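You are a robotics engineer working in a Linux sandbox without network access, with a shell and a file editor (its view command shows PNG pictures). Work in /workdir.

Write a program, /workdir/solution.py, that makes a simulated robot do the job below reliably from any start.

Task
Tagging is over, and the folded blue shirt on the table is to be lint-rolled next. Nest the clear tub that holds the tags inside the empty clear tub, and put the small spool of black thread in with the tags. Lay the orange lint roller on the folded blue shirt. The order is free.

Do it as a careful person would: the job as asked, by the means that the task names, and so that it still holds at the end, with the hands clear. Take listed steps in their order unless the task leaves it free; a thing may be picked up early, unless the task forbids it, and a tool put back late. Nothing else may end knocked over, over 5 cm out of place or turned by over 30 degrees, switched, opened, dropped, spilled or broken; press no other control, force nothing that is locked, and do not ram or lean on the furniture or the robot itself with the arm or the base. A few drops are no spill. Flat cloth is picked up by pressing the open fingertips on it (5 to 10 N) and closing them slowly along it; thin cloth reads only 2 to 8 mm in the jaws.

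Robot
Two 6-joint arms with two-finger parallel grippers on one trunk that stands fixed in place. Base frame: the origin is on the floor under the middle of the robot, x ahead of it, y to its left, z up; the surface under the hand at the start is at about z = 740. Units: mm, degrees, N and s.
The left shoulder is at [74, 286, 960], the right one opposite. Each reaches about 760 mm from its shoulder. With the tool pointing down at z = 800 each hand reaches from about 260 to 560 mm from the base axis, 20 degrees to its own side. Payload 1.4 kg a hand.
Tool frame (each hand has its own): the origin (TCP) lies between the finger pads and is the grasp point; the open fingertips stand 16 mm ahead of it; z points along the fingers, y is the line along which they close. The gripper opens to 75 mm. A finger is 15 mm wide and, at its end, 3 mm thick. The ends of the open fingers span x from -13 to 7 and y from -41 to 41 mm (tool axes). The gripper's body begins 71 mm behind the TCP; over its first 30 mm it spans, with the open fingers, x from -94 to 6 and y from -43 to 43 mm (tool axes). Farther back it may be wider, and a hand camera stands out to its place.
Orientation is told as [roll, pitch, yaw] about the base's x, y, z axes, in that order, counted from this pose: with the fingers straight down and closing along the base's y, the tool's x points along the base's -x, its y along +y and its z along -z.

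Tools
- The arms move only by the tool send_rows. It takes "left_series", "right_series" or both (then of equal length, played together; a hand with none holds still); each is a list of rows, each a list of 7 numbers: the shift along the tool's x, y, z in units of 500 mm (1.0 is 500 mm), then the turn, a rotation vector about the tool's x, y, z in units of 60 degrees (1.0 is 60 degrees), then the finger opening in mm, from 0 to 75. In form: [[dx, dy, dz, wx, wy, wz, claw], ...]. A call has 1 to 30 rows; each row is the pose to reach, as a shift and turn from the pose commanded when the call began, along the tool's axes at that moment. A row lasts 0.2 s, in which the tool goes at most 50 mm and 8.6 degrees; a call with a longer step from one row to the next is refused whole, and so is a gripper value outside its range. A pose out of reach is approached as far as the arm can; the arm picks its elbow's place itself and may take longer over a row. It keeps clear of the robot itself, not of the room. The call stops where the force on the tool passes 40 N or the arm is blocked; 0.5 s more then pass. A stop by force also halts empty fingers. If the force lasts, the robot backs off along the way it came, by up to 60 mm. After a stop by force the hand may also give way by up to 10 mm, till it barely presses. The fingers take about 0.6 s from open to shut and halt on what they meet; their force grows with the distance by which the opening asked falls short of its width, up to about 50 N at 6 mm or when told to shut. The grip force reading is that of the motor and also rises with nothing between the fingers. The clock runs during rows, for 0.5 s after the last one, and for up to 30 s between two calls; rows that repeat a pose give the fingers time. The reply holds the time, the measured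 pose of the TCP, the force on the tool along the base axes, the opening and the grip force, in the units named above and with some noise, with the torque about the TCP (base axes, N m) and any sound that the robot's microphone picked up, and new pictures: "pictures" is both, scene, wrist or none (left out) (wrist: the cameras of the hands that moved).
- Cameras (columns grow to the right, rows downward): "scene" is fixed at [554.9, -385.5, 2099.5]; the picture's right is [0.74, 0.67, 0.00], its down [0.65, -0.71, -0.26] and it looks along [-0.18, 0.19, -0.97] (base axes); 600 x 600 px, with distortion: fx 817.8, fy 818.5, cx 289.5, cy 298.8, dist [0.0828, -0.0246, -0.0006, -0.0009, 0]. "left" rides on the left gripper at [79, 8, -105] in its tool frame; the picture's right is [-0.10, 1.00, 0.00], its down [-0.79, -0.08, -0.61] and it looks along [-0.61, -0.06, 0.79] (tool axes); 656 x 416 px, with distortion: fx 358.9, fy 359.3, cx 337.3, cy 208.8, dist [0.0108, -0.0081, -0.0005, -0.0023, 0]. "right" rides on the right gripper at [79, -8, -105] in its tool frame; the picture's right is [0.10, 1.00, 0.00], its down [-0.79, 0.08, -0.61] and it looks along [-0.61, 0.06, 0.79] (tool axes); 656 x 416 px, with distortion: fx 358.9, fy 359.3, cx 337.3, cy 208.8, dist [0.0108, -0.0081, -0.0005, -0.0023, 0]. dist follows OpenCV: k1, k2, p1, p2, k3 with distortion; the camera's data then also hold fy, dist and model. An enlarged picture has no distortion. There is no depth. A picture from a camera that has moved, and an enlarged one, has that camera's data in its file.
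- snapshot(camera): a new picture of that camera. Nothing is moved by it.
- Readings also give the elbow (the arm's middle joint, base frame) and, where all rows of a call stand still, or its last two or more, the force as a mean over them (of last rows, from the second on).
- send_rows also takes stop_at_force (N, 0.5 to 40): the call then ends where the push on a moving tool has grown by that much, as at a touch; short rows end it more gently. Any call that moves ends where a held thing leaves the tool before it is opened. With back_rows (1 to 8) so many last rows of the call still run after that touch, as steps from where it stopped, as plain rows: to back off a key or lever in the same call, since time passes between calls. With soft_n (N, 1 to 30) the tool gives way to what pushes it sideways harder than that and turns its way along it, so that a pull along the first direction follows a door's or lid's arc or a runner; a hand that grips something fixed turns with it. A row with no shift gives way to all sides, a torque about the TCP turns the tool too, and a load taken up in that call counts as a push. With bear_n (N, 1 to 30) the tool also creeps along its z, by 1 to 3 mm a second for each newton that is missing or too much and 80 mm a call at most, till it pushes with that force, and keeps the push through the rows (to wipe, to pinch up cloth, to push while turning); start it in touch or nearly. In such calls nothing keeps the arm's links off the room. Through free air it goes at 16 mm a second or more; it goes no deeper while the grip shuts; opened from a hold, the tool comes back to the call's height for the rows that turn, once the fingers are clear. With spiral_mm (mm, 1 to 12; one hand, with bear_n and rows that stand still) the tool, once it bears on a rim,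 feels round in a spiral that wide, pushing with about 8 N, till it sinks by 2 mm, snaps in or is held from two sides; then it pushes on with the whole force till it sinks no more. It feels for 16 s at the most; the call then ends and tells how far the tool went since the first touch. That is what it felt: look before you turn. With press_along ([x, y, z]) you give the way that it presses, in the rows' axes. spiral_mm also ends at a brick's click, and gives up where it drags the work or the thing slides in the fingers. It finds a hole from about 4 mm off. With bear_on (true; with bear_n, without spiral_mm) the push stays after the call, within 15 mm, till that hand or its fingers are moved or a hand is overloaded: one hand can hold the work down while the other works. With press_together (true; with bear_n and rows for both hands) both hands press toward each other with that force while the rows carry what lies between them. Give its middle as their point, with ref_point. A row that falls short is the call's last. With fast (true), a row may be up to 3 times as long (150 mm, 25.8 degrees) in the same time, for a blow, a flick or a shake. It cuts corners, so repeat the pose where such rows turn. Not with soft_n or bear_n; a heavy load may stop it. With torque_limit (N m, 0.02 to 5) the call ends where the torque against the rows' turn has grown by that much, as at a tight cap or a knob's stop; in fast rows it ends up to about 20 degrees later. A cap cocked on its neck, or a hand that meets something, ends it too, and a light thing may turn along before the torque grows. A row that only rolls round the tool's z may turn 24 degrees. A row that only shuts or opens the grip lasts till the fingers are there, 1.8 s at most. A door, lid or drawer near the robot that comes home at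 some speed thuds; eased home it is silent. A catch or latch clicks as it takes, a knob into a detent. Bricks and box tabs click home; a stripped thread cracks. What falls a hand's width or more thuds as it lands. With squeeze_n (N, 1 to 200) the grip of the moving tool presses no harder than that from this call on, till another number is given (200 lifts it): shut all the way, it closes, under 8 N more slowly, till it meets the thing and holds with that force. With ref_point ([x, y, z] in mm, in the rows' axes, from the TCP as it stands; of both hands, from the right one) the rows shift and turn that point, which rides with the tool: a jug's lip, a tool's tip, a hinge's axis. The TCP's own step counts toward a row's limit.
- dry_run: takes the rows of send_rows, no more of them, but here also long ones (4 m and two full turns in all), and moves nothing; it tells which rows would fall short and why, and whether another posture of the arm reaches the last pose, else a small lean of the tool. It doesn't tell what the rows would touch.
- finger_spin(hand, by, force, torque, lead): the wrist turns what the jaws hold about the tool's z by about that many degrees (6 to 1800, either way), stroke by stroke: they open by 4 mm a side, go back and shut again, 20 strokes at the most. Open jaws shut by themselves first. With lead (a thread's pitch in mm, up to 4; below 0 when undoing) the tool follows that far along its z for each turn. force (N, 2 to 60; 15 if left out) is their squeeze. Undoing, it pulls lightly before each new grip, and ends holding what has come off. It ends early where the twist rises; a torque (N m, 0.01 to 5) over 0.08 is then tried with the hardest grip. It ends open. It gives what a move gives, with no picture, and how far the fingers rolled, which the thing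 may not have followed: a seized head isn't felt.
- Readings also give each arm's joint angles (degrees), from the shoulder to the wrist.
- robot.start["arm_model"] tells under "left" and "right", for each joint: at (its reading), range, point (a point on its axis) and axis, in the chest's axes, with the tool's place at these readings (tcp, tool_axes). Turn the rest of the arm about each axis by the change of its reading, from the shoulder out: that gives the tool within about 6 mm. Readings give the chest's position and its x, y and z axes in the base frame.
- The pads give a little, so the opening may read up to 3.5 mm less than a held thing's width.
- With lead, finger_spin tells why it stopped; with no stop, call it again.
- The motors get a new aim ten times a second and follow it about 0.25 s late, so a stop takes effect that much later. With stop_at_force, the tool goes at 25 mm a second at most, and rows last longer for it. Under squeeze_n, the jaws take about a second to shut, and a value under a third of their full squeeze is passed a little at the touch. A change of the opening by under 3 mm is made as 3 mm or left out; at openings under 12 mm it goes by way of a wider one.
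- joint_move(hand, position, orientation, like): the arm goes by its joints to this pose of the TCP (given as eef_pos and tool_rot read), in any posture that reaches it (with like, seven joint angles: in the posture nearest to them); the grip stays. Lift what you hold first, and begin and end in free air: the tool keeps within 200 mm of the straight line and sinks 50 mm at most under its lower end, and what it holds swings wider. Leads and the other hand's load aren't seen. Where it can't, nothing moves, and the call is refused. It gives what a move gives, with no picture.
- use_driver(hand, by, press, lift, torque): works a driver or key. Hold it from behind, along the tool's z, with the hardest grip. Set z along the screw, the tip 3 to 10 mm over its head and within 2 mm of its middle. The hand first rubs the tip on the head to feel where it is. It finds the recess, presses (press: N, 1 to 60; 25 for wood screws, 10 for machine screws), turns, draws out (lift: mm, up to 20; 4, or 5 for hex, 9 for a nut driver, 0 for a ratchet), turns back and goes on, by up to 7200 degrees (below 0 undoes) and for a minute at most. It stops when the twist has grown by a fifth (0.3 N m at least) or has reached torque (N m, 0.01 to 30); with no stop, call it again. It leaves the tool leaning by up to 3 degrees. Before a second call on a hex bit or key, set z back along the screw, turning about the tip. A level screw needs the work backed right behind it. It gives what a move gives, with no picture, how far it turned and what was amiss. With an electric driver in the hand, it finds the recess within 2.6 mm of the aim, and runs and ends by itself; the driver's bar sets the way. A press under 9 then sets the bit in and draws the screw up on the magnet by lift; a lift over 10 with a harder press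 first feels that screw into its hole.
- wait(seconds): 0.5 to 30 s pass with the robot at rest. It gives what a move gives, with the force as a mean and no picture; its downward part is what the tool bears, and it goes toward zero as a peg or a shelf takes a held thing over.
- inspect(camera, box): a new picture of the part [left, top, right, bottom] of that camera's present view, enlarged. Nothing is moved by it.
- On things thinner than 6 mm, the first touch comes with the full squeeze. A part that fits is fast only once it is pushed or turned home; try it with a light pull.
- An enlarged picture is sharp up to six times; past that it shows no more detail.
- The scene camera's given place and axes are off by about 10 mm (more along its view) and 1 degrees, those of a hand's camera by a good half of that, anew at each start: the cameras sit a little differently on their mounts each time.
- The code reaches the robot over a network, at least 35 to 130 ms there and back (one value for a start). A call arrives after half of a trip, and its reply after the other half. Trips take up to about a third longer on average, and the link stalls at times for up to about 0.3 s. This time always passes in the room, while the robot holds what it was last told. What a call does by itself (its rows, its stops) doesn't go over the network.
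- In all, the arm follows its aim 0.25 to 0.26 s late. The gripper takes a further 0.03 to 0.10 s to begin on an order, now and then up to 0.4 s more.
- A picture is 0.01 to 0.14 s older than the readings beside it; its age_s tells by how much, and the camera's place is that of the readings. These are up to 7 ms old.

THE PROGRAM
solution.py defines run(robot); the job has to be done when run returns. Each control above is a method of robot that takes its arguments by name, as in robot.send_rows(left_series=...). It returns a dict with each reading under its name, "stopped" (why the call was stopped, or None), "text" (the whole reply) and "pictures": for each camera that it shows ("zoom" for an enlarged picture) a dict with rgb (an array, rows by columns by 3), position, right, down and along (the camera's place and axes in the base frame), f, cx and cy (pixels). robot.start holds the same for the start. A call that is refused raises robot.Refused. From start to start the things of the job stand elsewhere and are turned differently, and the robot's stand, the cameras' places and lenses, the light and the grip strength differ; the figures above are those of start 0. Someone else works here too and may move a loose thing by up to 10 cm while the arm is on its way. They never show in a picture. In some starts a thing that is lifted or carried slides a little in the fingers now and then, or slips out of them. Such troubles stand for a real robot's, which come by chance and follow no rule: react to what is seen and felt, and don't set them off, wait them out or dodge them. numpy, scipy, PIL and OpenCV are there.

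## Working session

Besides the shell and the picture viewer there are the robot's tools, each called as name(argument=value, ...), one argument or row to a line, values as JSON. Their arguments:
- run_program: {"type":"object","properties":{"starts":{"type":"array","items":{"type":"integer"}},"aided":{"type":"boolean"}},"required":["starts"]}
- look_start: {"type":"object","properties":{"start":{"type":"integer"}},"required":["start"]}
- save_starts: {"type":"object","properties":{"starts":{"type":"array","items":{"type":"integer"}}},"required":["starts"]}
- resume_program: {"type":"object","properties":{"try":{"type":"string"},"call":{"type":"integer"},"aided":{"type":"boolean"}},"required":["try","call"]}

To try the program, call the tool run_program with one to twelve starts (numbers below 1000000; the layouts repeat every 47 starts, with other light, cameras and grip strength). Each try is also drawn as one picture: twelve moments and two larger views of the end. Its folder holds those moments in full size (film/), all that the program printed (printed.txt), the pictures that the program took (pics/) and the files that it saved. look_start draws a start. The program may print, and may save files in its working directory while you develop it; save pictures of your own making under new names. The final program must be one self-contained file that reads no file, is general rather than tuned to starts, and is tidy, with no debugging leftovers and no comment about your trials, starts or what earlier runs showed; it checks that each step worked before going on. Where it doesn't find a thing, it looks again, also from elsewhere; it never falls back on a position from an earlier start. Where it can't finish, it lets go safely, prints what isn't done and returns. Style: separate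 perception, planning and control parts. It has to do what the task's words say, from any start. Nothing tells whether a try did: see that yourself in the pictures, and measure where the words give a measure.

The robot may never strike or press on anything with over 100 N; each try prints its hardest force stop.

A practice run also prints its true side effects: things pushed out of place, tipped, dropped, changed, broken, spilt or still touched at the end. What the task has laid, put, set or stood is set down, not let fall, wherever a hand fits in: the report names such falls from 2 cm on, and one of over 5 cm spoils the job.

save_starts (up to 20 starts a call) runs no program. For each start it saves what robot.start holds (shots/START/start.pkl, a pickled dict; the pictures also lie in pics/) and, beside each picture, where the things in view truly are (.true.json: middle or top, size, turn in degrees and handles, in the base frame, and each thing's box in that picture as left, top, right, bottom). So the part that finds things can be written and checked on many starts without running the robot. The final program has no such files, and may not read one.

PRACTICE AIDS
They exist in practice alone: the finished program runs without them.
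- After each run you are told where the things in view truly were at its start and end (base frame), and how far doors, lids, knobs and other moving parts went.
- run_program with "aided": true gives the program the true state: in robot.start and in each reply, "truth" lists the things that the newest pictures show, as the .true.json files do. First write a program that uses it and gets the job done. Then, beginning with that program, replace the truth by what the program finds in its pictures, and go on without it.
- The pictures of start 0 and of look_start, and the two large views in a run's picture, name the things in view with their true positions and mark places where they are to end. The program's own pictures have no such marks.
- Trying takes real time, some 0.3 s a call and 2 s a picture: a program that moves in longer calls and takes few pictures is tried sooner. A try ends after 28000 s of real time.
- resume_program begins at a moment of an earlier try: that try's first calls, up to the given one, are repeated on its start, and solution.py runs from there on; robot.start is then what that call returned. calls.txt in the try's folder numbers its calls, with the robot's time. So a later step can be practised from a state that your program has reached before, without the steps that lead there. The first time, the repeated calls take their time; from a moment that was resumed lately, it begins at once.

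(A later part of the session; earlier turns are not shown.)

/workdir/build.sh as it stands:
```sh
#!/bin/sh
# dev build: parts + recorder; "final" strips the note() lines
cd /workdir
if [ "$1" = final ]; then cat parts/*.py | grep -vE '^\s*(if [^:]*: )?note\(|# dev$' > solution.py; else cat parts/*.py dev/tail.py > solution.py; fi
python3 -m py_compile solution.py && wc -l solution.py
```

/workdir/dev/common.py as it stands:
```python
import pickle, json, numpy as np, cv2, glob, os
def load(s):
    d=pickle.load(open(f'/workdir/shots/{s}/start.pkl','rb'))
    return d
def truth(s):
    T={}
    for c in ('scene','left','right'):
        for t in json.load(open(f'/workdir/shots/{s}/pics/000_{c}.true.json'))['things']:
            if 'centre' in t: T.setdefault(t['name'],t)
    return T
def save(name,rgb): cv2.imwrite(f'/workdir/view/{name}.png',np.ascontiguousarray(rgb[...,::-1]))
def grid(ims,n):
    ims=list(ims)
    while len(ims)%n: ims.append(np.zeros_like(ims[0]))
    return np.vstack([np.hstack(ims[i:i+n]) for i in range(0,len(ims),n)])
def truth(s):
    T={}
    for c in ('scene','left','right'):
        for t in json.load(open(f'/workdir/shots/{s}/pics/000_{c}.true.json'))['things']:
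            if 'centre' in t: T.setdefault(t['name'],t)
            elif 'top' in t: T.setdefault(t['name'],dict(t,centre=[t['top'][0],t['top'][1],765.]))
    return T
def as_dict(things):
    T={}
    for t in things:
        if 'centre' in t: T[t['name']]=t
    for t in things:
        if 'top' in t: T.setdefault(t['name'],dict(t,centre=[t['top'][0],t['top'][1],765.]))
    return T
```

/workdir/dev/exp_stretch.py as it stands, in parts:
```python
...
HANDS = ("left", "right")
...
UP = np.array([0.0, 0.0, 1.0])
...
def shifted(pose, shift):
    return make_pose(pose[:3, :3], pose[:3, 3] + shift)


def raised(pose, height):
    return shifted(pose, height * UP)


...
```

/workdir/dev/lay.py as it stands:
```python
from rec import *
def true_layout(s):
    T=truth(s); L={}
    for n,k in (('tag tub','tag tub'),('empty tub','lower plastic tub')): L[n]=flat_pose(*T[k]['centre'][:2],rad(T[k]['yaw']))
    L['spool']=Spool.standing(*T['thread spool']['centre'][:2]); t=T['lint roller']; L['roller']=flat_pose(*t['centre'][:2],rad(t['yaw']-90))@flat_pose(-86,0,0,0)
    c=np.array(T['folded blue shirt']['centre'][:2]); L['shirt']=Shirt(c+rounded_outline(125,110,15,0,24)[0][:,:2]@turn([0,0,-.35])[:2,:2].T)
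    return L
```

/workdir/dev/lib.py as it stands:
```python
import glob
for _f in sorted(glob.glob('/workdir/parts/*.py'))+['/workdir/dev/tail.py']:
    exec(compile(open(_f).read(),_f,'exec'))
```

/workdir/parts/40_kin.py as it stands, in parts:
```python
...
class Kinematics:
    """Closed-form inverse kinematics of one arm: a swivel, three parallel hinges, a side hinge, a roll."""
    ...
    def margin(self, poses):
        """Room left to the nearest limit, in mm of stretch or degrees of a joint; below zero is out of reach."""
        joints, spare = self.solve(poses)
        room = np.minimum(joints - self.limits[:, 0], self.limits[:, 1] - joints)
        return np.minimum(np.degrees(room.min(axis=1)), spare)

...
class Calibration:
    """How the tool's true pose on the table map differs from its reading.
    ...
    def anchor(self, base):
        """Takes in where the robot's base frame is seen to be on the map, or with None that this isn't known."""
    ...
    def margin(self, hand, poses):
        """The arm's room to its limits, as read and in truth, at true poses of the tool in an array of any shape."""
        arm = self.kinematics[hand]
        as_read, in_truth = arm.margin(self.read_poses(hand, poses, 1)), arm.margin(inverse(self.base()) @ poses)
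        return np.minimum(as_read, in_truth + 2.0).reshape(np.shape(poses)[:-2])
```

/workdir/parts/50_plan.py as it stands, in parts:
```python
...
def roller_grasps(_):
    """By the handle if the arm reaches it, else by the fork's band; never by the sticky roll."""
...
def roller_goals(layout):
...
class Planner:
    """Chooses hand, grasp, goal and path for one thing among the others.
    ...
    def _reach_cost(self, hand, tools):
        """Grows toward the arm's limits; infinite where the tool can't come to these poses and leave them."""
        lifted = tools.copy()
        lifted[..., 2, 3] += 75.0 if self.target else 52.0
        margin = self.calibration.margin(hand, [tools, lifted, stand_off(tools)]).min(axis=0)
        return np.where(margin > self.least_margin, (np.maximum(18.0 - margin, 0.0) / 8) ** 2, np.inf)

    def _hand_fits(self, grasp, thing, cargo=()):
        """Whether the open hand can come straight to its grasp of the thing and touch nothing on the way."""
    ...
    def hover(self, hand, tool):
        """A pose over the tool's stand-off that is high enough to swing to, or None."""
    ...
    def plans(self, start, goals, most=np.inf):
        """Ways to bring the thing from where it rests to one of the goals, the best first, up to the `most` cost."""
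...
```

```bash
cd /workdir; cat parts/40_kin.py; cat dev/rec.py; ls dev | tr '\n' ' '
```

```text
# ======================================================================================
# Planning: the arms
# ======================================================================================

class Kinematics:
    """Closed-form inverse kinematics of one arm: a swivel, three parallel hinges, a side hinge, a roll."""

    JOINTS = [0, 1, 3, 4, 5, 6]
    DAMPING = 20.0

    def __init__(self, start, hand):
        model = start["arm_model"][hand]
        chest = make_pose(np.array(start["chest axes"], float).T, start["chest position"])
        points = transform(chest, model["point"])[self.JOINTS]
        axes = unit(np.array(model["axis"], float)[self.JOINTS] @ chest[:3, :3].T)
        tool = chest @ make_pose(np.array(model["tool_axes"], float).T, model["tcp"])
        self.limits = rad(np.array(model["range"], float)[self.JOINTS])
        self.base = points[0, :2]
        self.shoulder = np.array([np.linalg.norm(points[1, :2] - self.base), points[1, 2]])
        self.upper_arm = np.linalg.norm(points[2] - points[1])
        self.forearm = np.linalg.norm(points[3] - points[2])
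        wrist = points[5] + axes[5] * ((points[4] - points[5]) @ axes[5])
        self.wrist_link = np.linalg.norm(wrist - points[3])
        self.wrist_in_tool = transform(inverse(tool), wrist)
        outward = unit(np.append(points[3, :2] - self.base, 0.0))
        across = np.cross(UP, outward)
        side_axis = unit(np.cross(across, tool[:3, 2]))
        own_axes = np.array([UP, across, across, across, -side_axis, tool[:3, 2]])
        self.signs = np.sign(np.sum(own_axes * axes, axis=1))
        angles = self._angles(tool[None])[0][0]
        self.zero = wrap(rad(np.array(model["at"], float)[self.JOINTS]) - self.signs * angles)

    def _angles(self, poses):
        tool_y, tool_z = poses[:, :3, 1], poses[:, :3, 2]
        wrist = poses[:, :3, :3] @ self.wrist_in_tool + poses[:, :3, 3]
        offset = wrist[:, :2] - self.base
        swivel = np.arctan2(offset[:, 1], offset[:, 0])
        outward = np.stack([np.cos(swivel), np.sin(swivel), 0 * swivel], axis=1)
        across = np.cross(UP, outward)
        link_pitch = np.arctan2(-tool_z[:, 2], np.sum(tool_z * outward, axis=1))
        out = np.linalg.norm(offset, axis=1) - self.wrist_link * np.cos(link_pitch) - self.shoulder[0]
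        up = wrist[:, 2] + self.wrist_link * np.sin(link_pitch) - self.shoulder[1]
        span = np.hypot(out, up)
        a, b = self.upper_arm, self.forearm
        bend = np.arccos(np.clip((span ** 2 - a * a - b * b) / (2 * a * b), -1.0, 1.0))
        lift = np.arctan2(-up, out) - np.arctan2(b * np.sin(bend), a + b * np.cos(bend))
        side = np.arcsin(np.clip(np.sum(tool_z * across, axis=1), -1.0, 1.0))
        side_axis = unit(np.cross(across, tool_z))
        unrolled_y = np.cross(tool_z, side_axis)
        roll = np.arctan2(-np.sum(tool_y * side_axis, axis=1), np.sum(tool_y * unrolled_y, axis=1))
        angles = np.stack([swivel, lift, bend, link_pitch - lift - bend, side, roll], axis=1)
        return angles, a + b - span

    def solve(self, poses):
        """Joint angles for tool poses, and how much farther the arm could stretch at each."""
        angles, spare = self._angles(np.asarray(poses).reshape(-1, 4, 4))
        middle = self.limits.mean(axis=1)
        return wrap(self.signs * angles + self.zero - middle) + middle, spare

    def margin(self, poses):
        """Room left to the nearest limit, in mm of stretch or degrees of a joint; below zero is out of reach."""
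        joints, spare = self.solve(poses)
        room = np.minimum(joints - self.limits[:, 0], self.limits[:, 1] - joints)
        return np.minimum(np.degrees(room.min(axis=1)), spare)

    def within_reach(self, pose):
        """The pose, drawn toward the arm's base and down if it lies just out of reach."""
        inward = unit(np.append(self.base - pose[:2, 3], 0.0)) - 0.5 * UP
        poses = np.array([shifted(pose, distance * inward) for distance in np.arange(25.0)])
        return poses[np.argmax(self.margin(poses) > 1.5)]

    def readings(self, pose):
        return np.insert(np.degrees(self.solve(pose)[0][0]), 2, 0.0).tolist()

    def _hinges(self, poses):
        """At each pose: the arm's outward direction, and the places of its three parallel hinges."""
        swivel, lift, bend = self._angles(poses)[0].T[:3, :, None]
        outward = np.hstack([np.cos(swivel), np.sin(swivel), 0 * swivel])
        shoulder = np.append(self.base, self.shoulder[1]) + self.shoulder[0] * outward
        elbow = shoulder + self.upper_arm * (np.cos(lift) * outward - np.sin(lift) * UP)
        wrist = elbow + self.forearm * (np.cos(lift + bend) * outward - np.sin(lift + bend) * UP)
        return outward, shoulder, elbow, wrist

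    def stretch(self, poses):
        """At each pose: the line from the shoulder to the last parallel hinge, and the elbow's distance from it."""
        _, shoulder, elbow, hinge = self._hinges(poses)
        return hinge - shoulder, np.linalg.norm(np.cross(elbow - shoulder, unit(hinge - shoulder)), axis=1)

    def elbow_turns(self, poses, lengthenings):
        """How far the robot's control straightens the elbow when it means to lengthen the arm by so much."""
        levers = self.stretch(poses)[1]
        return lengthenings * levers / (levers ** 2 + self.DAMPING ** 2)

    def jacobians(self, poses):
        """At each pose: the shift and turn of the tool, in base axes, for a turn of each joint."""
        outward, shoulder, elbow, hinge = self._hinges(poses)
        across, tool_z = np.cross(UP, outward), poses[:, :3, 2]
        foot, wrist = shoulder - self.shoulder[0] * outward, poses[:, :3, :3] @ self.wrist_in_tool + poses[:, :3, 3]
        axes = np.stack([UP + 0 * outward, across, across, across, unit(np.cross(tool_z, across)), tool_z], axis=1)
        arms = poses[:, None, :3, 3] - np.stack([foot, shoulder, elbow, hinge, wrist, wrist], axis=1)
        return np.concatenate([np.cross(axes, arms), axes], axis=2).transpose(0, 2, 1) * self.signs


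class Calibration:
    """How the tool's true pose on the table map differs from its reading.

    The difference is a small shift, turn and scale of the map and, for each arm, an offset of each joint, an offset of
    the tool on the wrist, and the sag of the hinges. The arm's errors turn the tool everywhere, but leave its place
    as read at one pose in the middle of its work. All are learnt from the located pictures; one that disagrees with
    the rest counts little.
    """

    MIDDLE, ARM_MIDDLE = np.array([450.0, 0.0, TABLE_Z]), np.array([380.0, 0.0, TABLE_Z + 20.0])
    NOISE = np.concatenate([[1.0] * 3, rad([0.18] * 3)])
    MAP_SPREAD = np.concatenate([[30.0, 30.0, 1.6], rad([0.6, 0.6, 1.0]), [0.003]])
    ARM_SPREAD = np.concatenate([rad([0.5, 0.8, 0.5, 3.0, 1.4, 2.4]), [1.2, 1.2, 3.3], rad([0.4] * 3),
                                 rad([0.15, 0.05, 0.4]) / 100])

    def __init__(self, kinematics):
        self.kinematics = kinematics
        self.spread = self.expected = self.values = self.seen_base = None
        self.seen = {}
        self.at_middle = {hand: arm.jacobians(tool_pose(np.append(arm.base, 0.0) + self.ARM_MIDDLE)[None])[0]
                          for hand, arm in kinematics.items()}
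        self.anchor(None)

    def anchor(self, base):
        """Takes in where the robot's base frame is seen to be on the map, or with None that this isn't known."""
        self.seen_base, self.spread = base, np.concatenate([self.MAP_SPREAD, self.ARM_SPREAD, self.ARM_SPREAD])
        self.expected = self.values = np.zeros(len(self.spread))
        if base is not None:
            middle = make_pose(position=self.MIDDLE)
            self.expected[:6] = step_between(middle, base @ middle)
            self.spread[[0, 1, 5]] = 2.0, 3.0, rad(0.2)

    def _slopes(self, hand, reads):
        slopes, arms = np.zeros((len(reads), 6, len(self.spread))), reads[:, :3, 3] - self.MIDDLE
        slopes[:, :, :6] = np.eye(6)
        slopes[:, :3, 3:6] = np.cross(arms[:, None], np.eye(3))
        slopes[:, :3, 6] = arms
        own = slopes[:, :, len(self.MAP_SPREAD) + len(self.ARM_SPREAD) * HANDS.index(hand):]
        own[:, :, :6] = jacobians = self.kinematics[hand].jacobians(reads)
        own[:, :3, :6] -= self.at_middle[hand][:3]
        own[:, :3, 6:9] = own[:, 3:, 9:12] = reads[:, :3, :3]
        own[:, :, 12:15] = jacobians[:, :, 1:4] * own[:, 2:3, 1:4]
        return slopes

    def lengthenings(self, hand, reads):
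        """By how much the arm has to be longer than it reads, for the tool's place to be true in the middle."""
        first = len(self.MAP_SPREAD) + len(self.ARM_SPREAD) * HANDS.index(hand)
        return -unit(self.kinematics[hand].stretch(reads)[0]) @ self.at_middle[hand][:3] @ self.values[first:first + 6]

    def _shortfalls(self, hand, reads):
        """The part of the error that isn't linear: an arm near full stretch comes out shorter than it is meant to."""
        spans, levers = self.kinematics[hand].stretch(reads)
        wanted = self.lengthenings(hand, reads)
        turns = self.kinematics[hand].elbow_turns(reads, wanted)
        shifts = unit(spans) * (turns * levers - wanted)[:, None] - spans * turns[:, None] ** 2 / 8
        return np.hstack([shifts, 0 * shifts])

    def learn(self, hand, reads, trues):
        """Takes in all poses that this hand's tool has been seen at, with their readings; they overrule the anchor."""
        self.seen[hand] = reads, np.array([step_between(*pair) for pair in zip(reads, trues)])
        slopes = np.concatenate([self._slopes(side, poses) for side, (poses, _) in self.seen.items()])
        surprises = np.concatenate([steps for _, steps in self.seen.values()]) - slopes @ self.expected
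        if len(surprises) > 1 and np.linalg.norm(surprises[:, :2], axis=1).min() > 30.0:
            self.anchor(None)
        slopes, weights = slopes / self.NOISE[:, None], np.ones(len(slopes))
        for _ in range(8):
            errors = np.concatenate([steps - self._shortfalls(side, poses)
                                     for side, (poses, steps) in self.seen.items()]) / self.NOISE
            normal = np.einsum("n,nij,nik->jk", weights, slopes, slopes) + np.diag(self.spread ** -2)
            pull = np.einsum("n,nij,ni->j", weights, slopes, errors) + self.expected / self.spread ** 2
            self.values = np.linalg.solve(normal, pull)
            weights = 1 / (1 + np.mean((errors - slopes @ self.values) ** 2, axis=1) / 3)

    def true_pose(self, hand, read):
        return stepped(read, (self._slopes(hand, read[None]) @ self.values + self._shortfalls(hand, read[None]))[0])

    def read_poses(self, hand, trues, rounds=3):
        trues = np.asarray(trues).reshape(-1, 4, 4)
        reads = inverse(self.base()) @ trues
        for _ in range(rounds):
            reads = stepped(trues, -self._slopes(hand, reads) @ self.values)
            places = reads[:, :3, 3].copy()
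            for _ in range(rounds + 1):
                reads[:, :3, 3] = places - self._shortfalls(hand, reads)[:, :3]
        return reads

    def base(self):
        """The robot's base frame on the map."""
        if self.seen_base is not None:
            return self.seen_base
        rotation = turn(self.values[3:6])
        return make_pose(rotation, self.values[:3] + self.MIDDLE - rotation @ self.MIDDLE)

    def margin(self, hand, poses):
        """The arm's room to its limits, as read and in truth, at true poses of the tool in an array of any shape."""
        arm = self.kinematics[hand]
        as_read, in_truth = arm.margin(self.read_poses(hand, poses, 1)), arm.margin(inverse(self.base()) @ poses)
        return np.minimum(as_read, in_truth + 2.0).reshape(np.shape(poses)[:-2])
import sys,time; sys.path.insert(0,'/workdir/dev')
from common import *
from lib import *
np.set_printoptions(precision=1,suppress=True,linewidth=200)
def draw(im,v,P,c,r=12):
    for p in v.project(P):
        if np.all(np.abs(p)<5000): cv2.circle(im,(int(p[0]*16),int(p[1]*16)),r,c,-1,cv2.LINE_AA,4)
def view_of(e):
    v=View(dict(rgb=cv2.imdecode(e['rgb'],1),f=e['focal'][0],fy=e['focal'][1],cx=e['centre'][0],cy=e['centre'][1],dist=e['dist'],right=e['pose'][:3,0],down=e['pose'][:3,1],along=e['pose'][:3,2],position=e['pose'][:3,3]))
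    v.blocked=cv2.imdecode(e['blocked'],0); v.n=e['n']; v.layout=e['layout']; return v.balanced(e['cast'])
def rec(name): return pickle.load(open(f'/workdir/runs/{name}/rec.pkl','rb'))
def crop(v,P,half,size=440,im=None):
    c=v.project(P); s=size/(2*half*float(v.pixels_per_mm(P)))
    return cv2.warpAffine(v.rgb if im is None else im,np.array([[s,0,size/2-s*c[0]],[0,s,size/2-s*c[1]]]),(size,size),flags=cv2.INTER_CUBIC)
__pycache__ cache.py cal.pkl calib.pkl common.py d0.pkl d12.pkl d3.pkl d7.pkl d9.pkl e1.py e2.py e3.py e4.py e5.py e6.py ed.py exp.py exp_cling.py exp_close.py exp_offset.py exp_slip.py exp_stretch.py final_038.py held.pkl held.py heldset.py joints.pkl lag.py lay.py lg.sh lib.py lint.py looks.py noplan.pkl obs.pkl rec.py regcov.pkl replay.pkl spools.pkl t1.py t10.py t100.py t101.py t102.py t103.py t11.py t12.py t13.py t14.py t15.py t16.py t17.py t18.py t19.py t2.py t20.py t21.py t22.py t23.py t24.py t24f.py t25.py t26.py t27.py t28.py t29.py t3.py t30.py t31.py t32.py t33.py t34.py t35.py t36.py t37.py t4.py t40.py t41.py t42.py t43.py t44.py t45.py t46.py t47.py t48.py t49.py t5.py t50.py t51.py t52.py t53.py t54.py t55.py t56.py t57.py t58.py t59.py t6.py t60.py t61.py t62.py t63.py t64.py t65.py t66.py t67.py t68.py t69.py t7.py t70.py t71.py t72.py t73.py t74.py t75.py t76.py t77.py t78.py t79.py t8.py t80.py t81.py t82.py t83.py t84.py t85.py t86.py t87.py t88.py t89.py t9.py t90.py t91.py t92.py t93.py t94.py t95.py t96.py t97.py t98.py t99.py tail.py 
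```

```bash
cd /workdir; sed -n '/^class Roller/,/^class Platform/p' parts/30_things.py
```

```text
class Roller:
    """As it lies: origin on the table under the middle of the roll; x toward the handle."""

    RADIUS, HALF_ROLL, NECK, MIDDLE = 23.5, 51.5, 81.0, 85.0
    ARCH = np.array([[0, 23.5], [71, 35.0], [84, 37.0], [100, 36.0], [120, 32.0], [140, 25.0], [160, 16.5], [185, 7.0]])
    HANDLE = np.array([[84, 14.5], [90, 12.4], [98, 11.9], [118, 13.2], [146, 14.8], [172, 13.0], [186, 9.5], [192, 4]])
    FORK = np.array([[0, 56.5], [21, 56.5], [34, 55.5], [42, 53.5], [49, 50.5], [55, 46], [60, 40], [68, 25], [71, 8]])
    FEET = np.array([[0.0, -HALF_ROLL, 0.0], [0.0, HALF_ROLL, 0.0], [185.0, 0.0, 0.0]])
    ROLL = make_pose(turn([np.pi / 2, 0.0, 0.0]), (0.0, 0.0, RADIUS))

    @staticmethod
    def on_axis(x, y):
        return np.stack(np.broadcast_arrays(x, y, np.interp(x, *Roller.ARCH.T)), axis=-1)

    @staticmethod
    def roll_edges(view, pose):
        eye = eye_in(pose @ Roller.ROLL, view)
        edges = cylinder_edges(Roller.RADIUS, -Roller.HALF_ROLL, Roller.HALF_ROLL, eye, 2.0, rims="facing")
        return edges.moved(Roller.ROLL)

    @staticmethod
    def outline_evidence(view, pose, line, lift, unseen):
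        """How clearly the colour changes along a line (x, y) of the frame and its mirror image."""
        edges = Edges.join([line_edges(Roller.on_axis(line[:, 0], side * line[:, 1]) + lift * UP, [1.0, side, 0.0], 2.0)
                            for side in (-1, 1)])
        scale = float(view.pixels_per_mm(pose[:3, 3]))
        pixels, normals = project_edges(view, edges, pose)
        cuts = pixels[:, None] + normals[:, None] * scale * np.arange(-4, 4.1)[:, None]
        colours, visible = sample(blur(view.log_rgb, 0.5 * scale), cuts), view.sees(pixels)
        step = np.linalg.norm(colours[:, 2:] - colours[:, :-2], axis=-1).max(axis=1)
        return float(np.minimum(step[visible], 0.3).mean()) if visible.mean() > 0.3 else unseen

    @staticmethod
    def handle_evidence(view, pose):
        return Roller.outline_evidence(view, pose, Roller.HANDLE, 0.0, 0.08)

    @staticmethod
    def frame_shows(view, pose):
        """Whether handle and fork are where the pose has them; for a close view that misses the roll."""
        fork_evidence = Roller.outline_evidence(view, pose, Roller.FORK[3:], 9.0, 0.3)
        return min(Roller.handle_evidence(view, pose), fork_evidence) > 0.22

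    @staticmethod
    def fit(view, pose, span):
        def shape(at):
            return Roller.roll_edges(view, at)

        image = view.paleness()
        pose = settle(view, image, shape, pose, level_shifts(span, 1.5), yaw_turns(6, 2), 1.2, 0.3)
        return fit_edges(view, blur(image, 0.7), shape, pose, ON_TABLE, (3.0, 2.5, 2.0, 1.5), 0.08)

    @staticmethod
    def search(view, grid):
        def roll(x, y):
            return contrast((np.abs(x) < 20) & (np.abs(y) < 48), rounded_distance(x, y, 36, 62, 8) < 0)

        pale = level_layer(view, view.paleness(), grid, TABLE_Z + Roller.RADIUS + 6, 4.6, 5.3)
        fits = []
        for place in match_shape([pale], [roll], grid, 72, rad(np.arange(0, 180, 7.5)), 5, 40):
            fit = Roller.fit(view, flat_pose(*place), 9.0)
            both_ways = fit.pose, fit.pose @ flat_pose(0, 0, np.pi, 0)
            fit.pose = max(both_ways, key=lambda at: Roller.handle_evidence(view, at))
            fits.append(fit)
        return fits

    @staticmethod
    def body():
        roll = np.vstack([rounded_outline(*[Roller.RADIUS] * 3, z, 10)[0] for z in np.linspace(-59, 59, 7)])
        frame = [Roller.on_axis(line[:, 0], side * line[:, 1]) + lift * UP
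                 for line in (Roller.HANDLE, Roller.FORK) for side in (-1, 1) for lift in (0.0, 10.0)]
        return np.vstack([transform(Roller.ROLL, roll)] + frame)


class Platform:
```

```bash
cd /workdir; cat dev/t15.py | head -40; cat > dev/t110.py <<'EOF'
from lay import *
s=41
st=load(s); L=true_layout(s)
cal=Calibration({h:Kinematics(st,h) for h in HANDS}); cal.anchor(np.eye(4))
L['tag tub']=raised(L['empty tub'],16); L['spool']=shifted(L['spool'],L['tag tub'][:3,3]-L['spool'][:3,3]+20*UP)
print(L['roller'])
for target in ('shirt',None):
  P=Planner(cal,L,'roller',target)
  G=roller_grasps(None); tools=L['roller']@np.array([g.tool for g in G])
  for h in HANDS:
    c=P._reach_cost(h,tools); ok=np.isfinite(c)
    m=cal.margin(h,tools)
    print(target,h,len(G),'reach',ok.sum(),'best margin',m.max(), 'fit',sum(P._hand_fits(G[i],L['roller']) for i in np.flatnonzero(ok)))
    for i in np.flatnonzero(ok)[:20]: print('   ',G[i].width,G[i].cost,c[i],m[i],tools[i][:3,3],tools[i][:3,2],P._hand_fits(G[i],L['roller']),P.hover(h,tools[i]) is not None)
t=time.time(); p=next(Planner(cal,L,'roller','shirt').plans(L['roller'],roller_goals(L)),None); print(p and (p.hand,p.cost),time.time()-t)
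k=cal.kinematics['right']; print(k.base,k.shoulder,k.upper_arm,k.forearm,k.wrist_link,k.wrist_in_tool,np.degrees(k.limits))
EOF
cd dev; python3 t110.py
```

```text
from lay import *
import sys
for s in ([int(a) for a in sys.argv[1:]] or range(40)):
    st=load(s); C=Calibration({h:Kinematics(st,h) for h in HANDS}); L=true_layout(s); line=f'{s:2d}'; t=time.time()
    for S in STEPS:
        n,tg=S.thing,S.target
        if tg in BODIES and Planner(C,L,tg,None).is_caught(L[tg]):
            P=SlidePlanner(C,L,tg,None); p=next(P.plans(L[tg],nearby_goals(tg,L[tg],P.platform,lambda x:np.ones(len(x),bool))),None)
            print('slide',p and (p.hand,p.cost,p.goal[:3,3]-L[tg][:3,3],np.degrees(gap_between(p.goal,L[tg])[1]),clearance(transform(p.goal,BODIES[tg]),P.platform),p.path[0][:3,3]))
            L[tg]=p.goal
        P=Planner(C,L,n,tg); p=next(P.plans(L[n],S.goals(L)),None)
        if p is None: line+=f' | {n[:3]} NONE {L[n][:2,3].round()} {np.degrees(yaw_of(L[n])):.0f}'; continue
        T0=L[n]@p.grasp.tool; T1=p.goal@p.grasp.tool
        line+=f' | {n[:3]} {p.hand[0]} c{p.cost:4.1f} w{p.grasp.width:2.0f} tilt{np.degrees(np.arccos(min(1,-T0[2,2]))):3.0f} m{C.margin(p.hand,T0):3.0f}{C.margin(p.hand,T1):3.0f} z{max(q[2,3] for q in p.path)-T0[2,3]:4.0f}'
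        L[n]=p.goal
    if 'NONE' in line or s in (1,2,3,4,7,9,10,12,14,16,26,31,37,38) or sys.argv[1:]: print(line,'%.1fs'%(time.time()-t))
[[   0.9   -0.4    0.   630.8]
 [   0.4    0.9    0.  -150.6]
 [   0.     0.     1.   740. ]
 [   0.     0.     0.     1. ]]
shirt left 991 reach 0 best margin -25.413927136944153 fit 0
shirt right 991 reach 2 best margin 15.617327455407462 fit 2
    5.0 6.777777777777779 1.3274909445508607 15.07327455960251 [649.2 -84.1 779.2] [ 0.6 -0.1 -0.8] True True
    5.0 7.5600000000000005 0.822729570850096 15.617327455407462 [654.8 -83.5 778.1] [ 0.7 -0.3 -0.7] True True
None left 991 reach 0 best margin -25.413927136944153 fit 0
None right 991 reach 2 best margin 15.617327455407462 fit 2
    5.0 6.777777777777779 1.3274909445508607 15.07327455960251 [649.2 -84.1 779.2] [ 0.6 -0.1 -0.8] True True
    5.0 7.5600000000000005 0.822729570850096 15.617327455407462 [654.8 -83.5 778.1] [ 0.7 -0.3 -0.7] True True
('right', np.float64(9.322492794844868)) 0.2671468257904053
[  60.  -300.1] [ 20.  959.9] 263.97094548114336 252.28195029419132 74.02461044010488 [ -44.     0.  -166.3] [[-148.  173.]
 [ -88.  118.]
 [   2.  175.]
 [ -88.   88.]
 [   2.  178.]
 [-118.  118.]]
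```

```bash
cd /workdir; sed -n '/^class Shirt/,$p' parts/30_things.py; cat parts/60_arm.py
```

```text
class Shirt:
    outline: np.ndarray

    TOP = TABLE_Z + 4.0

    def depth_of(self, points):
        """How far inside the outline each point lies."""
        outline = self.outline.astype(np.float32)
        return np.array([cv2.pointPolygonTest(outline, (float(x), float(y)), True) for x, y in points[:, :2]])

    def middle(self):
        moments = cv2.moments(self.outline.astype(np.float32))
        return np.array([moments["m10"], moments["m01"]]) / moments["m00"]

    @staticmethod
    def search(view, grid, roller):
        """The large blue patch with dark trim that has the most table round it; the roller may lie across it."""
        cover = np.zeros_like(view.blocked)
        if roller is not None:
            fill_hull(view, cover, transform(roller, Roller.body()))
        layers, seen = grid.render(view, np.dstack([blur(view.log_rgb, 1.5), wood_mask(view), cover]), Shirt.TOP)
        white, green = layers[..., 2] - layers[..., 0], layers[..., 1] - layers[..., 0]
        covered = layers[..., 4] > 0.5
        blue = (seen & ~covered & (white > 0.11) & (green < 0.24)).astype(np.uint8)
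        blue = cv2.morphologyEx(blue, cv2.MORPH_OPEN, disc(2))
        count, labels = cv2.connectedComponents(cv2.morphologyEx(blue | covered, cv2.MORPH_CLOSE, disc(14 / grid.step)))
        best, best_wood = None, 0.3
        for cells in filter(len, (np.argwhere((labels == label) & (blue > 0)) for label in range(1, count))):
            hull = cv2.convexHull(cells[:, ::-1].astype(np.int32))
            if not 25000 < cv2.contourArea(hull) * grid.step ** 2 < 80000:
                continue
            patch = cv2.fillConvexPoly(np.zeros_like(blue), hull, 1)
            around = cv2.dilate(patch, disc(16 / grid.step)) > patch
            wood = float(np.mean(layers[..., 3][around & seen] > 0.5))
            if wood > best_wood and np.mean(white[patch > 0] > 0.38) > 0.03:
                best, best_wood = Shirt(grid.place(hull[:, 0])), wood
        return best


# ======================================================================================
# Control: one arm with its gripper and camera
# ======================================================================================

class Trouble(Exception):
    """A step can't go on as it was planned."""


class Arm:
    """Moves the tool to true poses on the table map, and takes located pictures."""

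    FRICTION_LAG = rad([0.15, 0.65, 0.4, 0.3, 0.28, 0.3])
    CREEP = rad(5.0)        # per second: how fast the elbow takes up a change in its error

    def __init__(self, robot, hand, calibration):
        self.robot, self.hand, self.calibration = robot, hand, calibration
        self.kinematics = calibration.kinematics[hand]
        self.side = 1.0 if hand == "left" else -1.0
        self.reply = robot.start
        self.commanded = self.read()
        self.opening, self.parked = WIDE_OPEN, False
        self.told_mount = inverse(View(robot.start["pictures"][hand]).read_pose) @ self.read()
        self.mount_shifts, self.reads, self.cameras, self.cast = [], [], [], None

    def read(self):
        return read_tool_pose(self.reply, self.hand)

    def pose(self):
        return self.calibration.true_pose(self.hand, self.read())

    def gap(self):
        return self.reply[self.hand + "_finger_gap"]

    def mount(self):
        """The tool's pose in the camera's axes."""
        return shifted(self.told_mount, np.median(self.mount_shifts, axis=0) if self.mount_shifts else 0.0)

    def is_calibrated(self):
        return self.hand in self.calibration.seen

    def _swing(self, read):
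        angles = Rotation.from_matrix(read[:3, :3] @ FINGERS_DOWN).as_euler("xyz", degrees=True)
        try:
            self.reply = self.robot.joint_move(hand=self.hand, position=read[:3, 3].tolist(),
                                               orientation=angles.tolist(), like=self.kinematics.readings(read))
        except self.robot.Refused as refusal:
            note("refused", read[:3, 3], str(refusal))
            return False
        self.commanded, self.parked = self.read() if self.reply["stopped"] else read, False
        return not self.reply["stopped"]

    def _swing_to_reading(self, read):
        """Goes by the joints, through free air; where the robot finds no direct way, by way of a middle pose."""
        middle = tool_pose(np.array([330.0, self.side * 300.0, 970.0]))
        if not (self._swing(read) or (self._swing(middle) and self._swing(read))):
            raise Trouble(f"the {self.hand} arm finds no way to its next pose")

    def swing_to(self, pose):
        """Swings there, and gives the elbow the time that it may need to creep into place."""
        reads = np.array([self.read(), self.calibration.read_poses(self.hand, pose)[0]])
        self._swing_to_reading(reads[1])
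        self.reply = self.robot.wait(seconds=0.5 + float(np.ptp(self.kinematics.elbow_turns(reads, 30.0))) / self.CREEP)

    def park(self):
        """Takes the hand to the robot's side, out of the scene camera's way."""
        if not self.parked:
            self._swing_to_reading(tool_pose(np.array([160.0, self.side * 570.0, 990.0]), self.side * rad(70)))
            self.parked = True

    def _rows(self, commands):
        steps = inverse(self.commanded) @ np.array(commands)
        rows = [[*(step[:3, 3] / 500.0), *(turn_vector(step[:3, :3]) / rad(60)), self.opening] for step in steps]
        return {self.hand + "_series": np.array(rows).tolist()}

    def _send(self, commands, **options):
        for first in range(0, len(commands), 30):
            part = commands[first:first + 30]
            try:
                self.reply = self.robot.send_rows(**self._rows(part), **options)
            except self.robot.Refused as refusal:
                raise Trouble(f"the {self.hand} arm's move was refused: {refusal}") from refusal
            if self.reply["stopped"] or "out of reach" in self.reply["text"]:
                self.commanded = self.read()
                note(self.reply["text"][-400:])
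                raise Trouble(f"the {self.hand} arm stopped: {self.reply['stopped'] or 'out of reach'}")
            self.commanded = part[-1]

    def can_follow(self, waypoints):
        text = self.robot.dry_run(**self._rows(self.calibration.read_poses(self.hand, waypoints)))["text"]
        if "fall short" in text: note(text)
        return "fall short" not in text

    def _path(self, waypoints, step):
        """Readings for the rows along straight legs: `step` mm apart, and closer where the elbow has to creep."""
        path = [self.read()]
        for waypoint in self.calibration.read_poses(self.hand, waypoints):
            path += legs(path[-1], self.kinematics.within_reach(waypoint), step, rad(0.25 * step))
        turns = self.kinematics.elbow_turns(np.array(path), self.calibration.lengthenings(self.hand, np.array(path)))
        counts = 1 + (np.abs(np.diff(turns)) / (0.2 * self.CREEP)).astype(int)
        return path[:1] + [blend(a, b, (k + 1) / count)
                           for a, b, count in zip(path, path[1:], counts) for k in range(count)]

    def follow(self, waypoints, step):
        """Goes along straight legs, leading each joint by what its friction holds it back."""
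        path = self._path(waypoints, step)
        joints, jacobians = self.kinematics.solve([self.commanded] + path)[0], self.kinematics.jacobians(np.array(path))
        lead, commands = joints[0] - joints[1], [self.commanded]
        for pose, jacobian, way in zip(path[1:], jacobians[1:], np.sign(np.diff(joints[1:], axis=0))):
            lead = way * np.clip(way * lead, self.FRICTION_LAG, 2.5 * self.FRICTION_LAG)
            commands += legs(commands[-1], self.kinematics.within_reach(stepped(pose, jacobian @ lead)), 48.0, rad(8.2))
        self._send(commands[1:] + commands[-1:])

    def move_to(self, pose, step, within):
        """Goes straight to the pose and corrects what is left over."""
        for _ in range(3):
            self.follow([pose], step)
            distance, angle = gap_between(self.pose(), pose)
            note("  move", step_between(pose, self.pose())[:3], np.degrees(angle))
            if distance < within and angle < rad(0.6 * within):
                break

    def lower(self, depth):
        """Goes straight down by that much, or till the hand or its load touches something."""
        self._send(legs(self.commanded, raised(self.commanded, -depth), 5.0, 1.0), stop_at_force=12.0)

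    def set_fingers(self, opening, **options):
        self.opening = opening
        self._send([self.commanded], **options)

    def place(self, view, reply, table, hidden):
        """Gives a view, taken at the readings of `reply`, its true pose; where the table shows, the arm learns from it.

        `hidden` holds the points of the bodies that cover the table. Without a `table` nothing is learnt.
        """
        read, gap = view.read_pose @ self.told_mount, reply[self.hand + "_finger_gap"]
        if gap > WIDE_OPEN - 0.5 and len(self.mount_shifts) < 7:
            fit = find_open_fingers(view, read)
            if fit.share > 0.75:
                self.mount_shifts.append((inverse(view.pose) @ fit.pose)[:3, 3] - self.told_mount[:3, 3])
        view.pose = self.calibration.true_pose(self.hand, read) @ inverse(self.mount())
        block_fingers(view, view.pose @ self.mount(), gap)
        cast = colour_cast(view) if self.cast is None else self.cast
        view.balanced(cast)
        guess = view.pose  # dev
        if table is not None and table.locate(view, self.is_calibrated(), hidden) and self.mount_shifts:
            self.reads, self.cameras, self.cast = self.reads + [read], self.cameras + [view.pose], cast
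            self.calibration.learn(self.hand, np.array(self.reads), np.array(self.cameras) @ self.mount())
        seen = view.pose  # dev
        view.pose = self.calibration.true_pose(self.hand, read) @ inverse(self.mount())
        note("look", self.hand, getattr(view, "agreement", None), step_between(guess @ self.mount(), seen @ self.mount())[:3], np.degrees(gap_between(guess, seen)[1]), "left", gap_between(view.pose @ self.mount(), seen @ self.mount())[0], len(self.mount_shifts), view=view, seen=seen)
        return view

    def look(self, table, hidden):
        """A picture from the hand, once that has come to rest."""
        self.reply = self.robot.wait(seconds=0.5)
        return self.place(View(self.robot.snapshot(camera=self.hand)["pictures"][self.hand]), self.reply, table, hidden)
```

```bash
cd /workdir; ./build.sh; cat dev/lg.sh; cat dev/ed.py
```

```text
2699 solution.py
#!/bin/sh
# compact log: lg.sh run [from to]
awk -v a=${2:-0} -v b=${3:-99999} '{n=substr($1,2)+0} n>=a && n<=b' /workdir/runs/$1/log.txt | grep -vE '^@[0-9]+ (  move|gap|spool|roller|handle)' | cut -c1-${4:-200}
import os; os.chdir('/workdir/parts')
def _p(p): return p if p.endswith('.py') else p+'.py'
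def sub(p, old, new):
    p=_p(p); s=open(p).read(); assert s.count(old)==1,(p,old[:60],s.count(old)); open(p,'w').write(s.replace(old,new))
def between(p,a,b,new):
    p=_p(p); s=open(p).read(); assert s.count(a)==1,(p,a[:60],s.count(a)); i=s.index(a); j=s.index(b,i) if b else len(s); open(p,'w').write(s[:i]+new+s[j:])
```

run_program(
  starts=[41,44],
)

```text
start 41: the program ran to its end; ended at 528 s after 272 calls; force stops 0; side effects: none; picture: runs/040_start41/film.png
truly, at the start (base frame, mm): tag tub middle [351.0, -120.0, 765.0], turned -98.0 degrees; lower plastic tub top [434.0, 79.0, 742.0], turned 131.0 degrees; thread spool middle [387.0, -337.0, 761.0], turned -93.0 degrees; tag tub top [351.0, -120.0, 742.0], turned -98.0 degrees; lint roller middle [710.0, -117.0, 763.0], turned 113.0 degrees; folded blue shirt middle [453.0, -481.0, 742.0], its own corners [[560.0, -437.0, 741.0], [568.0, -489.0, 741.0], [534.0, -393.0, 742.0], [558.0, -538.0, 743.0]], 30% lying open; tag string middle [311.0, -85.0, 746.0]; length of tag string middle [290.0, -117.0, 744.0]; strung black hang tag middle [329.0, -117.0, 747.0], turned -13.0 degrees; strung brown hang tag middle [362.0, -122.0, 747.0], turned 167.0 degrees; lower plastic tub middle [434.0, 79.0, 765.0], turned 131.0 degrees; bare black tag card middle [337.0, -130.0, 743.0], turned -98.0 degrees; bare black tag card middle [343.0, -131.0, 745.0], turned -98.0 degrees; bare black tag card middle [366.0, -134.0, 746.0], turned -99.0 degrees; bare black tag card middle [368.0, -134.0, 745.0], turned -96.0 degrees; hank of tag string middle [407.0, -119.0, 753.0]
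truly, at the end (base frame, mm): tag tub middle [426.0, 82.0, 781.0], turned -54.0 degrees; lower plastic tub top [426.0, 83.0, 742.0], turned 127.0 degrees; thread spool middle [420.0, 93.0, 785.0], turned -47.0 degrees; tag tub top [426.0, 82.0, 758.0], turned -54.0 degrees; lint roller middle [710.0, -117.0, 763.0], turned 113.0 degrees; folded blue shirt middle [453.0, -481.0, 742.0], its own corners [[560.0, -437.0, 741.0], [568.0, -489.0, 741.0], [534.0, -393.0, 742.0], [558.0, -538.0, 743.0]], 30% lying open; shirt button middle [400.0, -489.0, 744.0], turned -81.0 degrees; shirt button middle [497.0, -474.0, 746.0], turned -81.0 degrees
truly, parts that move: sticky roll turns from 0 (shut) to 360 (open) degrees: -5.9 at the start, -5.9 to -5.9 on the way, -5.9 at the end
Trouble: no arm has a way to move the roller.
Trouble: no arm has a way to move the roller.
Trouble: no arm has a way to move the roller.
Trouble: no arm has a way to move the roller.
Trouble: no arm has a way to move the roller.
Trouble: no arm has a way to move the roller.
Trouble: no arm has a way to move the roller.
Trouble: no arm has a way to move the roller.
Trouble: no arm has a way to move the roller.
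Not done, or not seen to be done: lay the lint roller on the shirt.
real 1277 s, cpu 377 s

start 44: the program ran to its end; ended at 239 s after 137 calls; force stops 0; side effects: none; picture: runs/040_start44/film.png
truly, at the start (base frame, mm): tag tub middle [436.0, -26.0, 765.0], turned 81.0 degrees; lower plastic tub top [402.0, 238.0, 742.0], turned -171.0 degrees; thread spool middle [307.0, -204.0, 761.0], turned -109.0 degrees; tag tub top [436.0, -26.0, 742.0], turned 81.0 degrees; lint roller middle [527.0, -192.0, 763.0], turned -95.0 degrees; folded blue shirt middle [453.0, -431.0, 742.0], its own corners [[560.0, -387.0, 741.0], [568.0, -439.0, 741.0], [534.0, -343.0, 742.0], [558.0, -488.0, 743.0]], 30% lying open; hank of tag string middle [380.0, -26.0, 753.0]; tag string middle [404.0, 11.0, 748.0]; bare black tag card middle [421.0, -12.0, 746.0], turned 80.0 degrees; bare black tag card middle [419.0, -12.0, 745.0], turned 83.0 degrees; strung brown hang tag middle [425.0, -24.0, 747.0], turned -14.0 degrees; bare black tag card middle [450.0, -17.0, 743.0], turned 81.0 degrees; tag string middle [476.0, -61.0, 746.0]; strung black hang tag middle [458.0, -30.0, 747.0], turned 166.0 degrees; lower plastic tub middle [402.0, 238.0, 765.0], turned -171.0 degrees; length of tag string middle [496.0, -30.0, 744.0]
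truly, at the end (base frame, mm): tag tub middle [413.0, 236.0, 781.0], turned -172.0 degrees; lower plastic tub top [412.0, 236.0, 742.0], turned -172.0 degrees; thread spool middle [394.0, 235.0, 785.0], turned -1.0 degrees; tag tub top [413.0, 236.0, 758.0], turned -172.0 degrees; lint roller middle [464.0, -439.0, 766.0], turned -100.0 degrees; folded blue shirt middle [453.0, -431.0, 742.0], its own corners [[560.0, -387.0, 741.0], [568.0, -439.0, 741.0], [534.0, -343.0, 742.0], [558.0, -488.0, 743.0]], 30% lying open; shirt button middle [401.0, -440.0, 744.0], turned -81.0 degrees; length of tag string middle [390.0, 297.0, 759.0]
truly, parts that move: sticky roll turns from 0 (shut) to 360 (open) degrees: -5.9 at the start, -45.2 to -5.9 on the way, -45.2 at the end
The job is done.
real 688 s, cpu 146 s
```

```bash
cd /workdir; sh dev/lg.sh 040_start41 0 99999 190 | grep -vE 'look|confirm|sight' | head -70; echo; grep -E 'layout|roller' runs/040_start44/log.txt | cut -c1-260
```

```text
@11 height [406.5 76.2 722.0] 0.94 0.75 718.4 0.76
@11 height [322.5 -120.7 716.0] 0.94 0.65 726.0 0.70
@11 platforms (([-33.5 -3.9] 0.26 0.76) ([-33.5 -4.1] 0.27 0.76) ([15.4 0.2] 0.11 0.03) ([33.7 -4.8] 0.20 0.11))
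@11 platform [-33.5 -4.1] -0.71 0.27 0.88 59
@11 tubs (((empty tub) [406.5 76.0] 0.94 0.75) ((tag tub) [323.0 -122.0] 0.91 0.65) ((empty tub tag tub) [324.0 -123.0] 0.73 0.65))
@11 layout {empty tub: [439.4 79.6 740.0], tag tub: [354.6 -117.9 738.4], spool: [389.7 -336.6 757.7], roller: [636.4 -151.0 737.8], shirt: [429.6 -484.9]} (False False False)
@11 plan spool right Move False 0.00 28.0 tilt 0.00 [356.5 -340.4 767.2] [323.0 -122.0 769.2] (799.0 860.0 861.0 861.0)
@35 down [-1.3 -1.0 -2.5] 26.8 (-0.50 -1.00 1.90)
@48 tubs (((empty tub) [406.5 76.0] 0.94 0.75) ((tag tub) [323.5 -122.5] 0.94 0.65) ((empty tub tag tub) [324.0 -123.0] 0.73 0.65))
@48 layout {tag tub: [353.1 -119.1 739.9], empty tub: [437.3 78.9 739.8], spool: [354.9 -120.1 768.9], roller: [634.3 -151.7 734.9], shirt: [429.6 -484.9]} (True False False)
@48 plan tag tub left Nesting False 0.16 5.5 tilt 13.0 [336.7 -64.3 787.6] [406.5 76.0 761.5] (880.0 882.0 882.0 882.0)
@52 plan tag tub left Nesting False 0.17 5.5 tilt 13.0 [336.7 -64.3 787.6] [405.0 74.5 761.5] (880.0 882.0 882.0 882.0)
@69 held [1.2 -0.4 2.7] [-1.1 0.7 0.0] 0.99 0.97
@74 held [-0.1 -1.2 1.2] [-1.8 1.2 0.5] 0.77 0.98
@77 held [1.3 -0.5 1.1] [-1.4 0.8 0.1] 0.89 0.97
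@79 down [0.4 1.0 0.1] 5.3 (-0.20 -0.40 3.4)
@81 held [1.1 0.2 1.5] [-0.6 0.9 -0.0] 0.92 0.97
@81 seated [0.2 1.0 -0.4] 0.96
@94 tubs (((tag tub) [403.5 78.5] 0.74 0.48) ((empty tub tag tub) [396.0 88.5] 0.70 0.73))
@94 pair [397.9 81.4 771.2] 10.8 0.90 0.94 [403.5 78.4] 0.87 0.73
@103 tubs (((tag tub) [403.5 78.5] 0.74 0.48) ((empty tub tag tub) [396.0 88.5] 0.70 0.73))
@103 pair [398.0 81.5 771.3] 10.8 0.90 0.94 [403.6 78.5] 0.87 0.73
@149 layout {tag tub: [425.9 85.1 771.3], empty tub: [430.9 82.2 739.9], roller: [632.8 -149.1 735.0], shirt: [429.6 -484.9]} (False False False)
@149 plan tag tub left Nesting False 0.01 5.5 tilt 3.1 [372.5 124.7 828.9] [403.6 78.5 761.5] (900.0)
@165 held [-0.3 -0.5 -0.7] [-0.8 0.2 0.3] 0.84 0.99
@170 held [1.3 -0.6 -2.1] [-0.0 -0.1 -0.1] 0.90 0.97
@173 held [0.4 -0.5 -1.4] [0.2 -0.0 0.0] 0.94 0.99
@176 down [0.7 0.1 -1.9] 5.5 (0.50 0.00 1.30)
@178 held [-0.5 1.0 -1.0] [0.6 -0.6 0.4] 0.87 0.99
@178 seated [0.3 -1.5 -1.8] 1.00
@191 tubs (((tag tub) [399.5 80.0] 0.74 0.77) ((empty tub tag tub) [399.0 80.0] 0.93 0.77))
@191 pair [418.5 49.1 783.5] 22.1 0.70 0.75 [393.5 89.0] 0.74 0.71
@191 layout {empty tub: [425.9 83.7 740.0], tag tub: [426.3 83.6 756.0], spool: [420.1 95.1 785.3], roller: [632.6 -149.0 734.9], shirt: [429.6 -484.9]} (True True False)
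@191 TROUBLE no arm has a way to move the roller
@200 tubs (((tag tub) [399.5 80.0] 0.75 0.77) ((empty tub tag tub) [399.0 80.0] 0.93 0.77))
@200 pair [397.7 80.5 754.1] 1.51 0.94 0.94 [398.6 79.9] 0.94 1.00
@200 layout {empty tub: [425.9 83.7 740.0], tag tub: [426.3 83.6 756.0], spool: [420.1 95.1 785.3], roller: [632.6 -149.0 734.9], shirt: [429.6 -484.9]} (True True False)
@200 TROUBLE no arm has a way to move the roller
@209 tubs (((tag tub) [399.5 80.0] 0.75 0.77) ((empty tub tag tub) [399.0 80.0] 0.93 0.77))
@209 pair [397.4 81.2 753.0] 0.95 0.94 0.94 [398.8 80.1] 0.94 1.00
@209 layout {empty tub: [425.9 83.7 740.0], tag tub: [426.3 83.6 756.0], spool: [420.1 95.1 785.3], roller: [632.6 -149.0 734.9], shirt: [429.6 -484.9]} (True True False)
@209 TROUBLE no arm has a way to move the roller
@218 tubs (((tag tub) [399.5 80.0] 0.75 0.77) ((empty tub tag tub) [399.0 80.0] 0.93 0.77))
@218 pair [397.7 80.1 754.7] 1.71 0.94 0.94 [398.8 80.0] 0.94 1.00
@218 layout {empty tub: [425.9 83.7 740.0], tag tub: [426.3 83.6 756.0], spool: [420.1 95.0 785.3], roller: [632.6 -149.0 734.9], shirt: [429.6 -484.9]} (True True False)
@218 TROUBLE no arm has a way to move the roller
@227 tubs (((tag tub) [399.5 80.0] 0.75 0.77) ((empty tub tag tub) [399.0 80.0] 0.93 0.77))
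@227 pair [397.6 80.7 754.0] 1.21 0.94 0.94 [398.7 79.9] 0.93 1.00
@227 layout {empty tub: [425.9 83.7 740.0], tag tub: [426.3 83.6 756.0], spool: [420.1 95.0 785.3], roller: [632.6 -149.0 734.9], shirt: [429.6 -484.9]} (True True False)
@227 TROUBLE no arm has a way to move the roller
@236 tubs (((tag tub) [399.5 80.0] 0.75 0.77) ((empty tub tag tub) [399.0 80.0] 0.93 0.77))
@236 pair [418.4 49.1 783.4] 22.3 0.70 0.75 [393.4 89.0] 0.75 0.69
@236 layout {empty tub: [425.9 83.7 740.0], tag tub: [426.3 83.6 756.0], spool: [420.1 95.0 785.3], roller: [632.6 -149.0 734.9], shirt: [429.6 -484.9]} (True True False)
@236 TROUBLE no arm has a way to move the roller
@245 tubs (((tag tub) [399.5 80.0] 0.75 0.77) ((empty tub tag tub) [399.0 80.0] 0.93 0.77))
@245 pair [397.5 81.1 753.2] 1.03 0.94 0.96 [398.8 80.0] 0.94 1.00
@245 layout {empty tub: [425.9 83.7 740.0], tag tub: [426.3 83.6 756.0], spool: [420.0 95.1 785.3], roller: [632.6 -149.0 734.9], shirt: [429.6 -484.9]} (True True False)
@245 TROUBLE no arm has a way to move the roller
@254 tubs (((tag tub) [399.5 80.0] 0.75 0.77) ((empty tub tag tub) [399.0 80.0] 0.93 0.77))
@254 pair [397.7 81.1 753.3] 1.18 0.94 0.96 [398.7 79.9] 0.93 1.00
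@254 layout {empty tub: [425.9 83.7 740.0], tag tub: [426.3 83.6 756.0], spool: [420.1 95.0 785.3], roller: [632.6 -149.0 734.9], shirt: [429.6 -485.0]} (True True False)
@254 TROUBLE no arm has a way to move the roller
@263 tubs (((tag tub) [399.5 80.0] 0.75 0.77) ((empty tub tag tub) [399.0 80.0] 0.93 0.77))
@263 pair [397.6 80.7 753.8] 1.47 0.94 0.94 [398.7 79.9] 0.94 1.00
@263 layout {empty tub: [425.9 83.7 740.0], tag tub: [426.3 83.6 756.0], spool: [420.1 95.0 785.3], roller: [632.6 -149.0 734.9], shirt: [429.6 -484.9]} (True True False)
@263 TROUBLE no arm has a way to move the roller
@272 tubs (((tag tub) [399.5 80.0] 0.75 0.77) ((empty tub tag tub) [399.0 80.0] 0.93 0.77))
@272 pair [398.0 79.7 755.4] 1.57 0.94 0.94 [398.8 79.8] 0.94 1.00
@272 layout {empty tub: [425.9 83.7 740.0], tag tub: [426.3 83.6 756.0], spool: [420.1 95.1 785.3], roller: [632.6 -149.0 734.9], shirt: [429.6 -484.9]} (True True False)

@11 roller ([612.5 -227.0] 0.97 0.27)
@11 layout {empty tub: [401.8 252.9 740.0], tag tub: [438.0 -12.7 745.5], spool: [307.9 -196.9 761.2], roller: [618.1 -189.2 740.0], shirt: [453.6 -466.2]} (False False False)
@50 roller ([612.5 -227.0] 0.97 0.27)
@50 layout {empty tub: [401.9 252.9 740.0], tag tub: [438.2 -12.8 745.7], spool: [438.4 -16.7 775.0], roller: [618.1 -189.2 740.0], shirt: [453.6 -466.2]} (True False False)
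@102 roller ([612.5 -227.0] 0.96 0.27)
@102 layout {empty tub: [412.5 252.0 740.0], tag tub: [412.5 252.0 756.0], spool: [393.2 249.9 785.0], roller: [618.1 -189.2 740.0], shirt: [453.6 -466.2]} (True True False)
@102 plan roller right Laying False 0.66 26.0 tilt 12.0 [506.7 -217.7 766.5] [537.3 -481.0 744.0] (819.0 819.0 819.0 819.0 819.0)
@106 confirm roller [-0.1 0.5 0.0] 0.45 0.72 1.00
@110 confirm roller [-3.5 -0.2 0.0] 0.20 0.49 1.00
@137 roller ([547.9 -494.2] 0.65 0.29)
@137 layout {empty tub: [412.5 252.0 740.0], tag tub: [412.5 252.0 756.0], spool: [393.2 249.9 785.0], roller: [556.5 -457.1 740.0], shirt: [453.6 -465.8]} (True True True)
```

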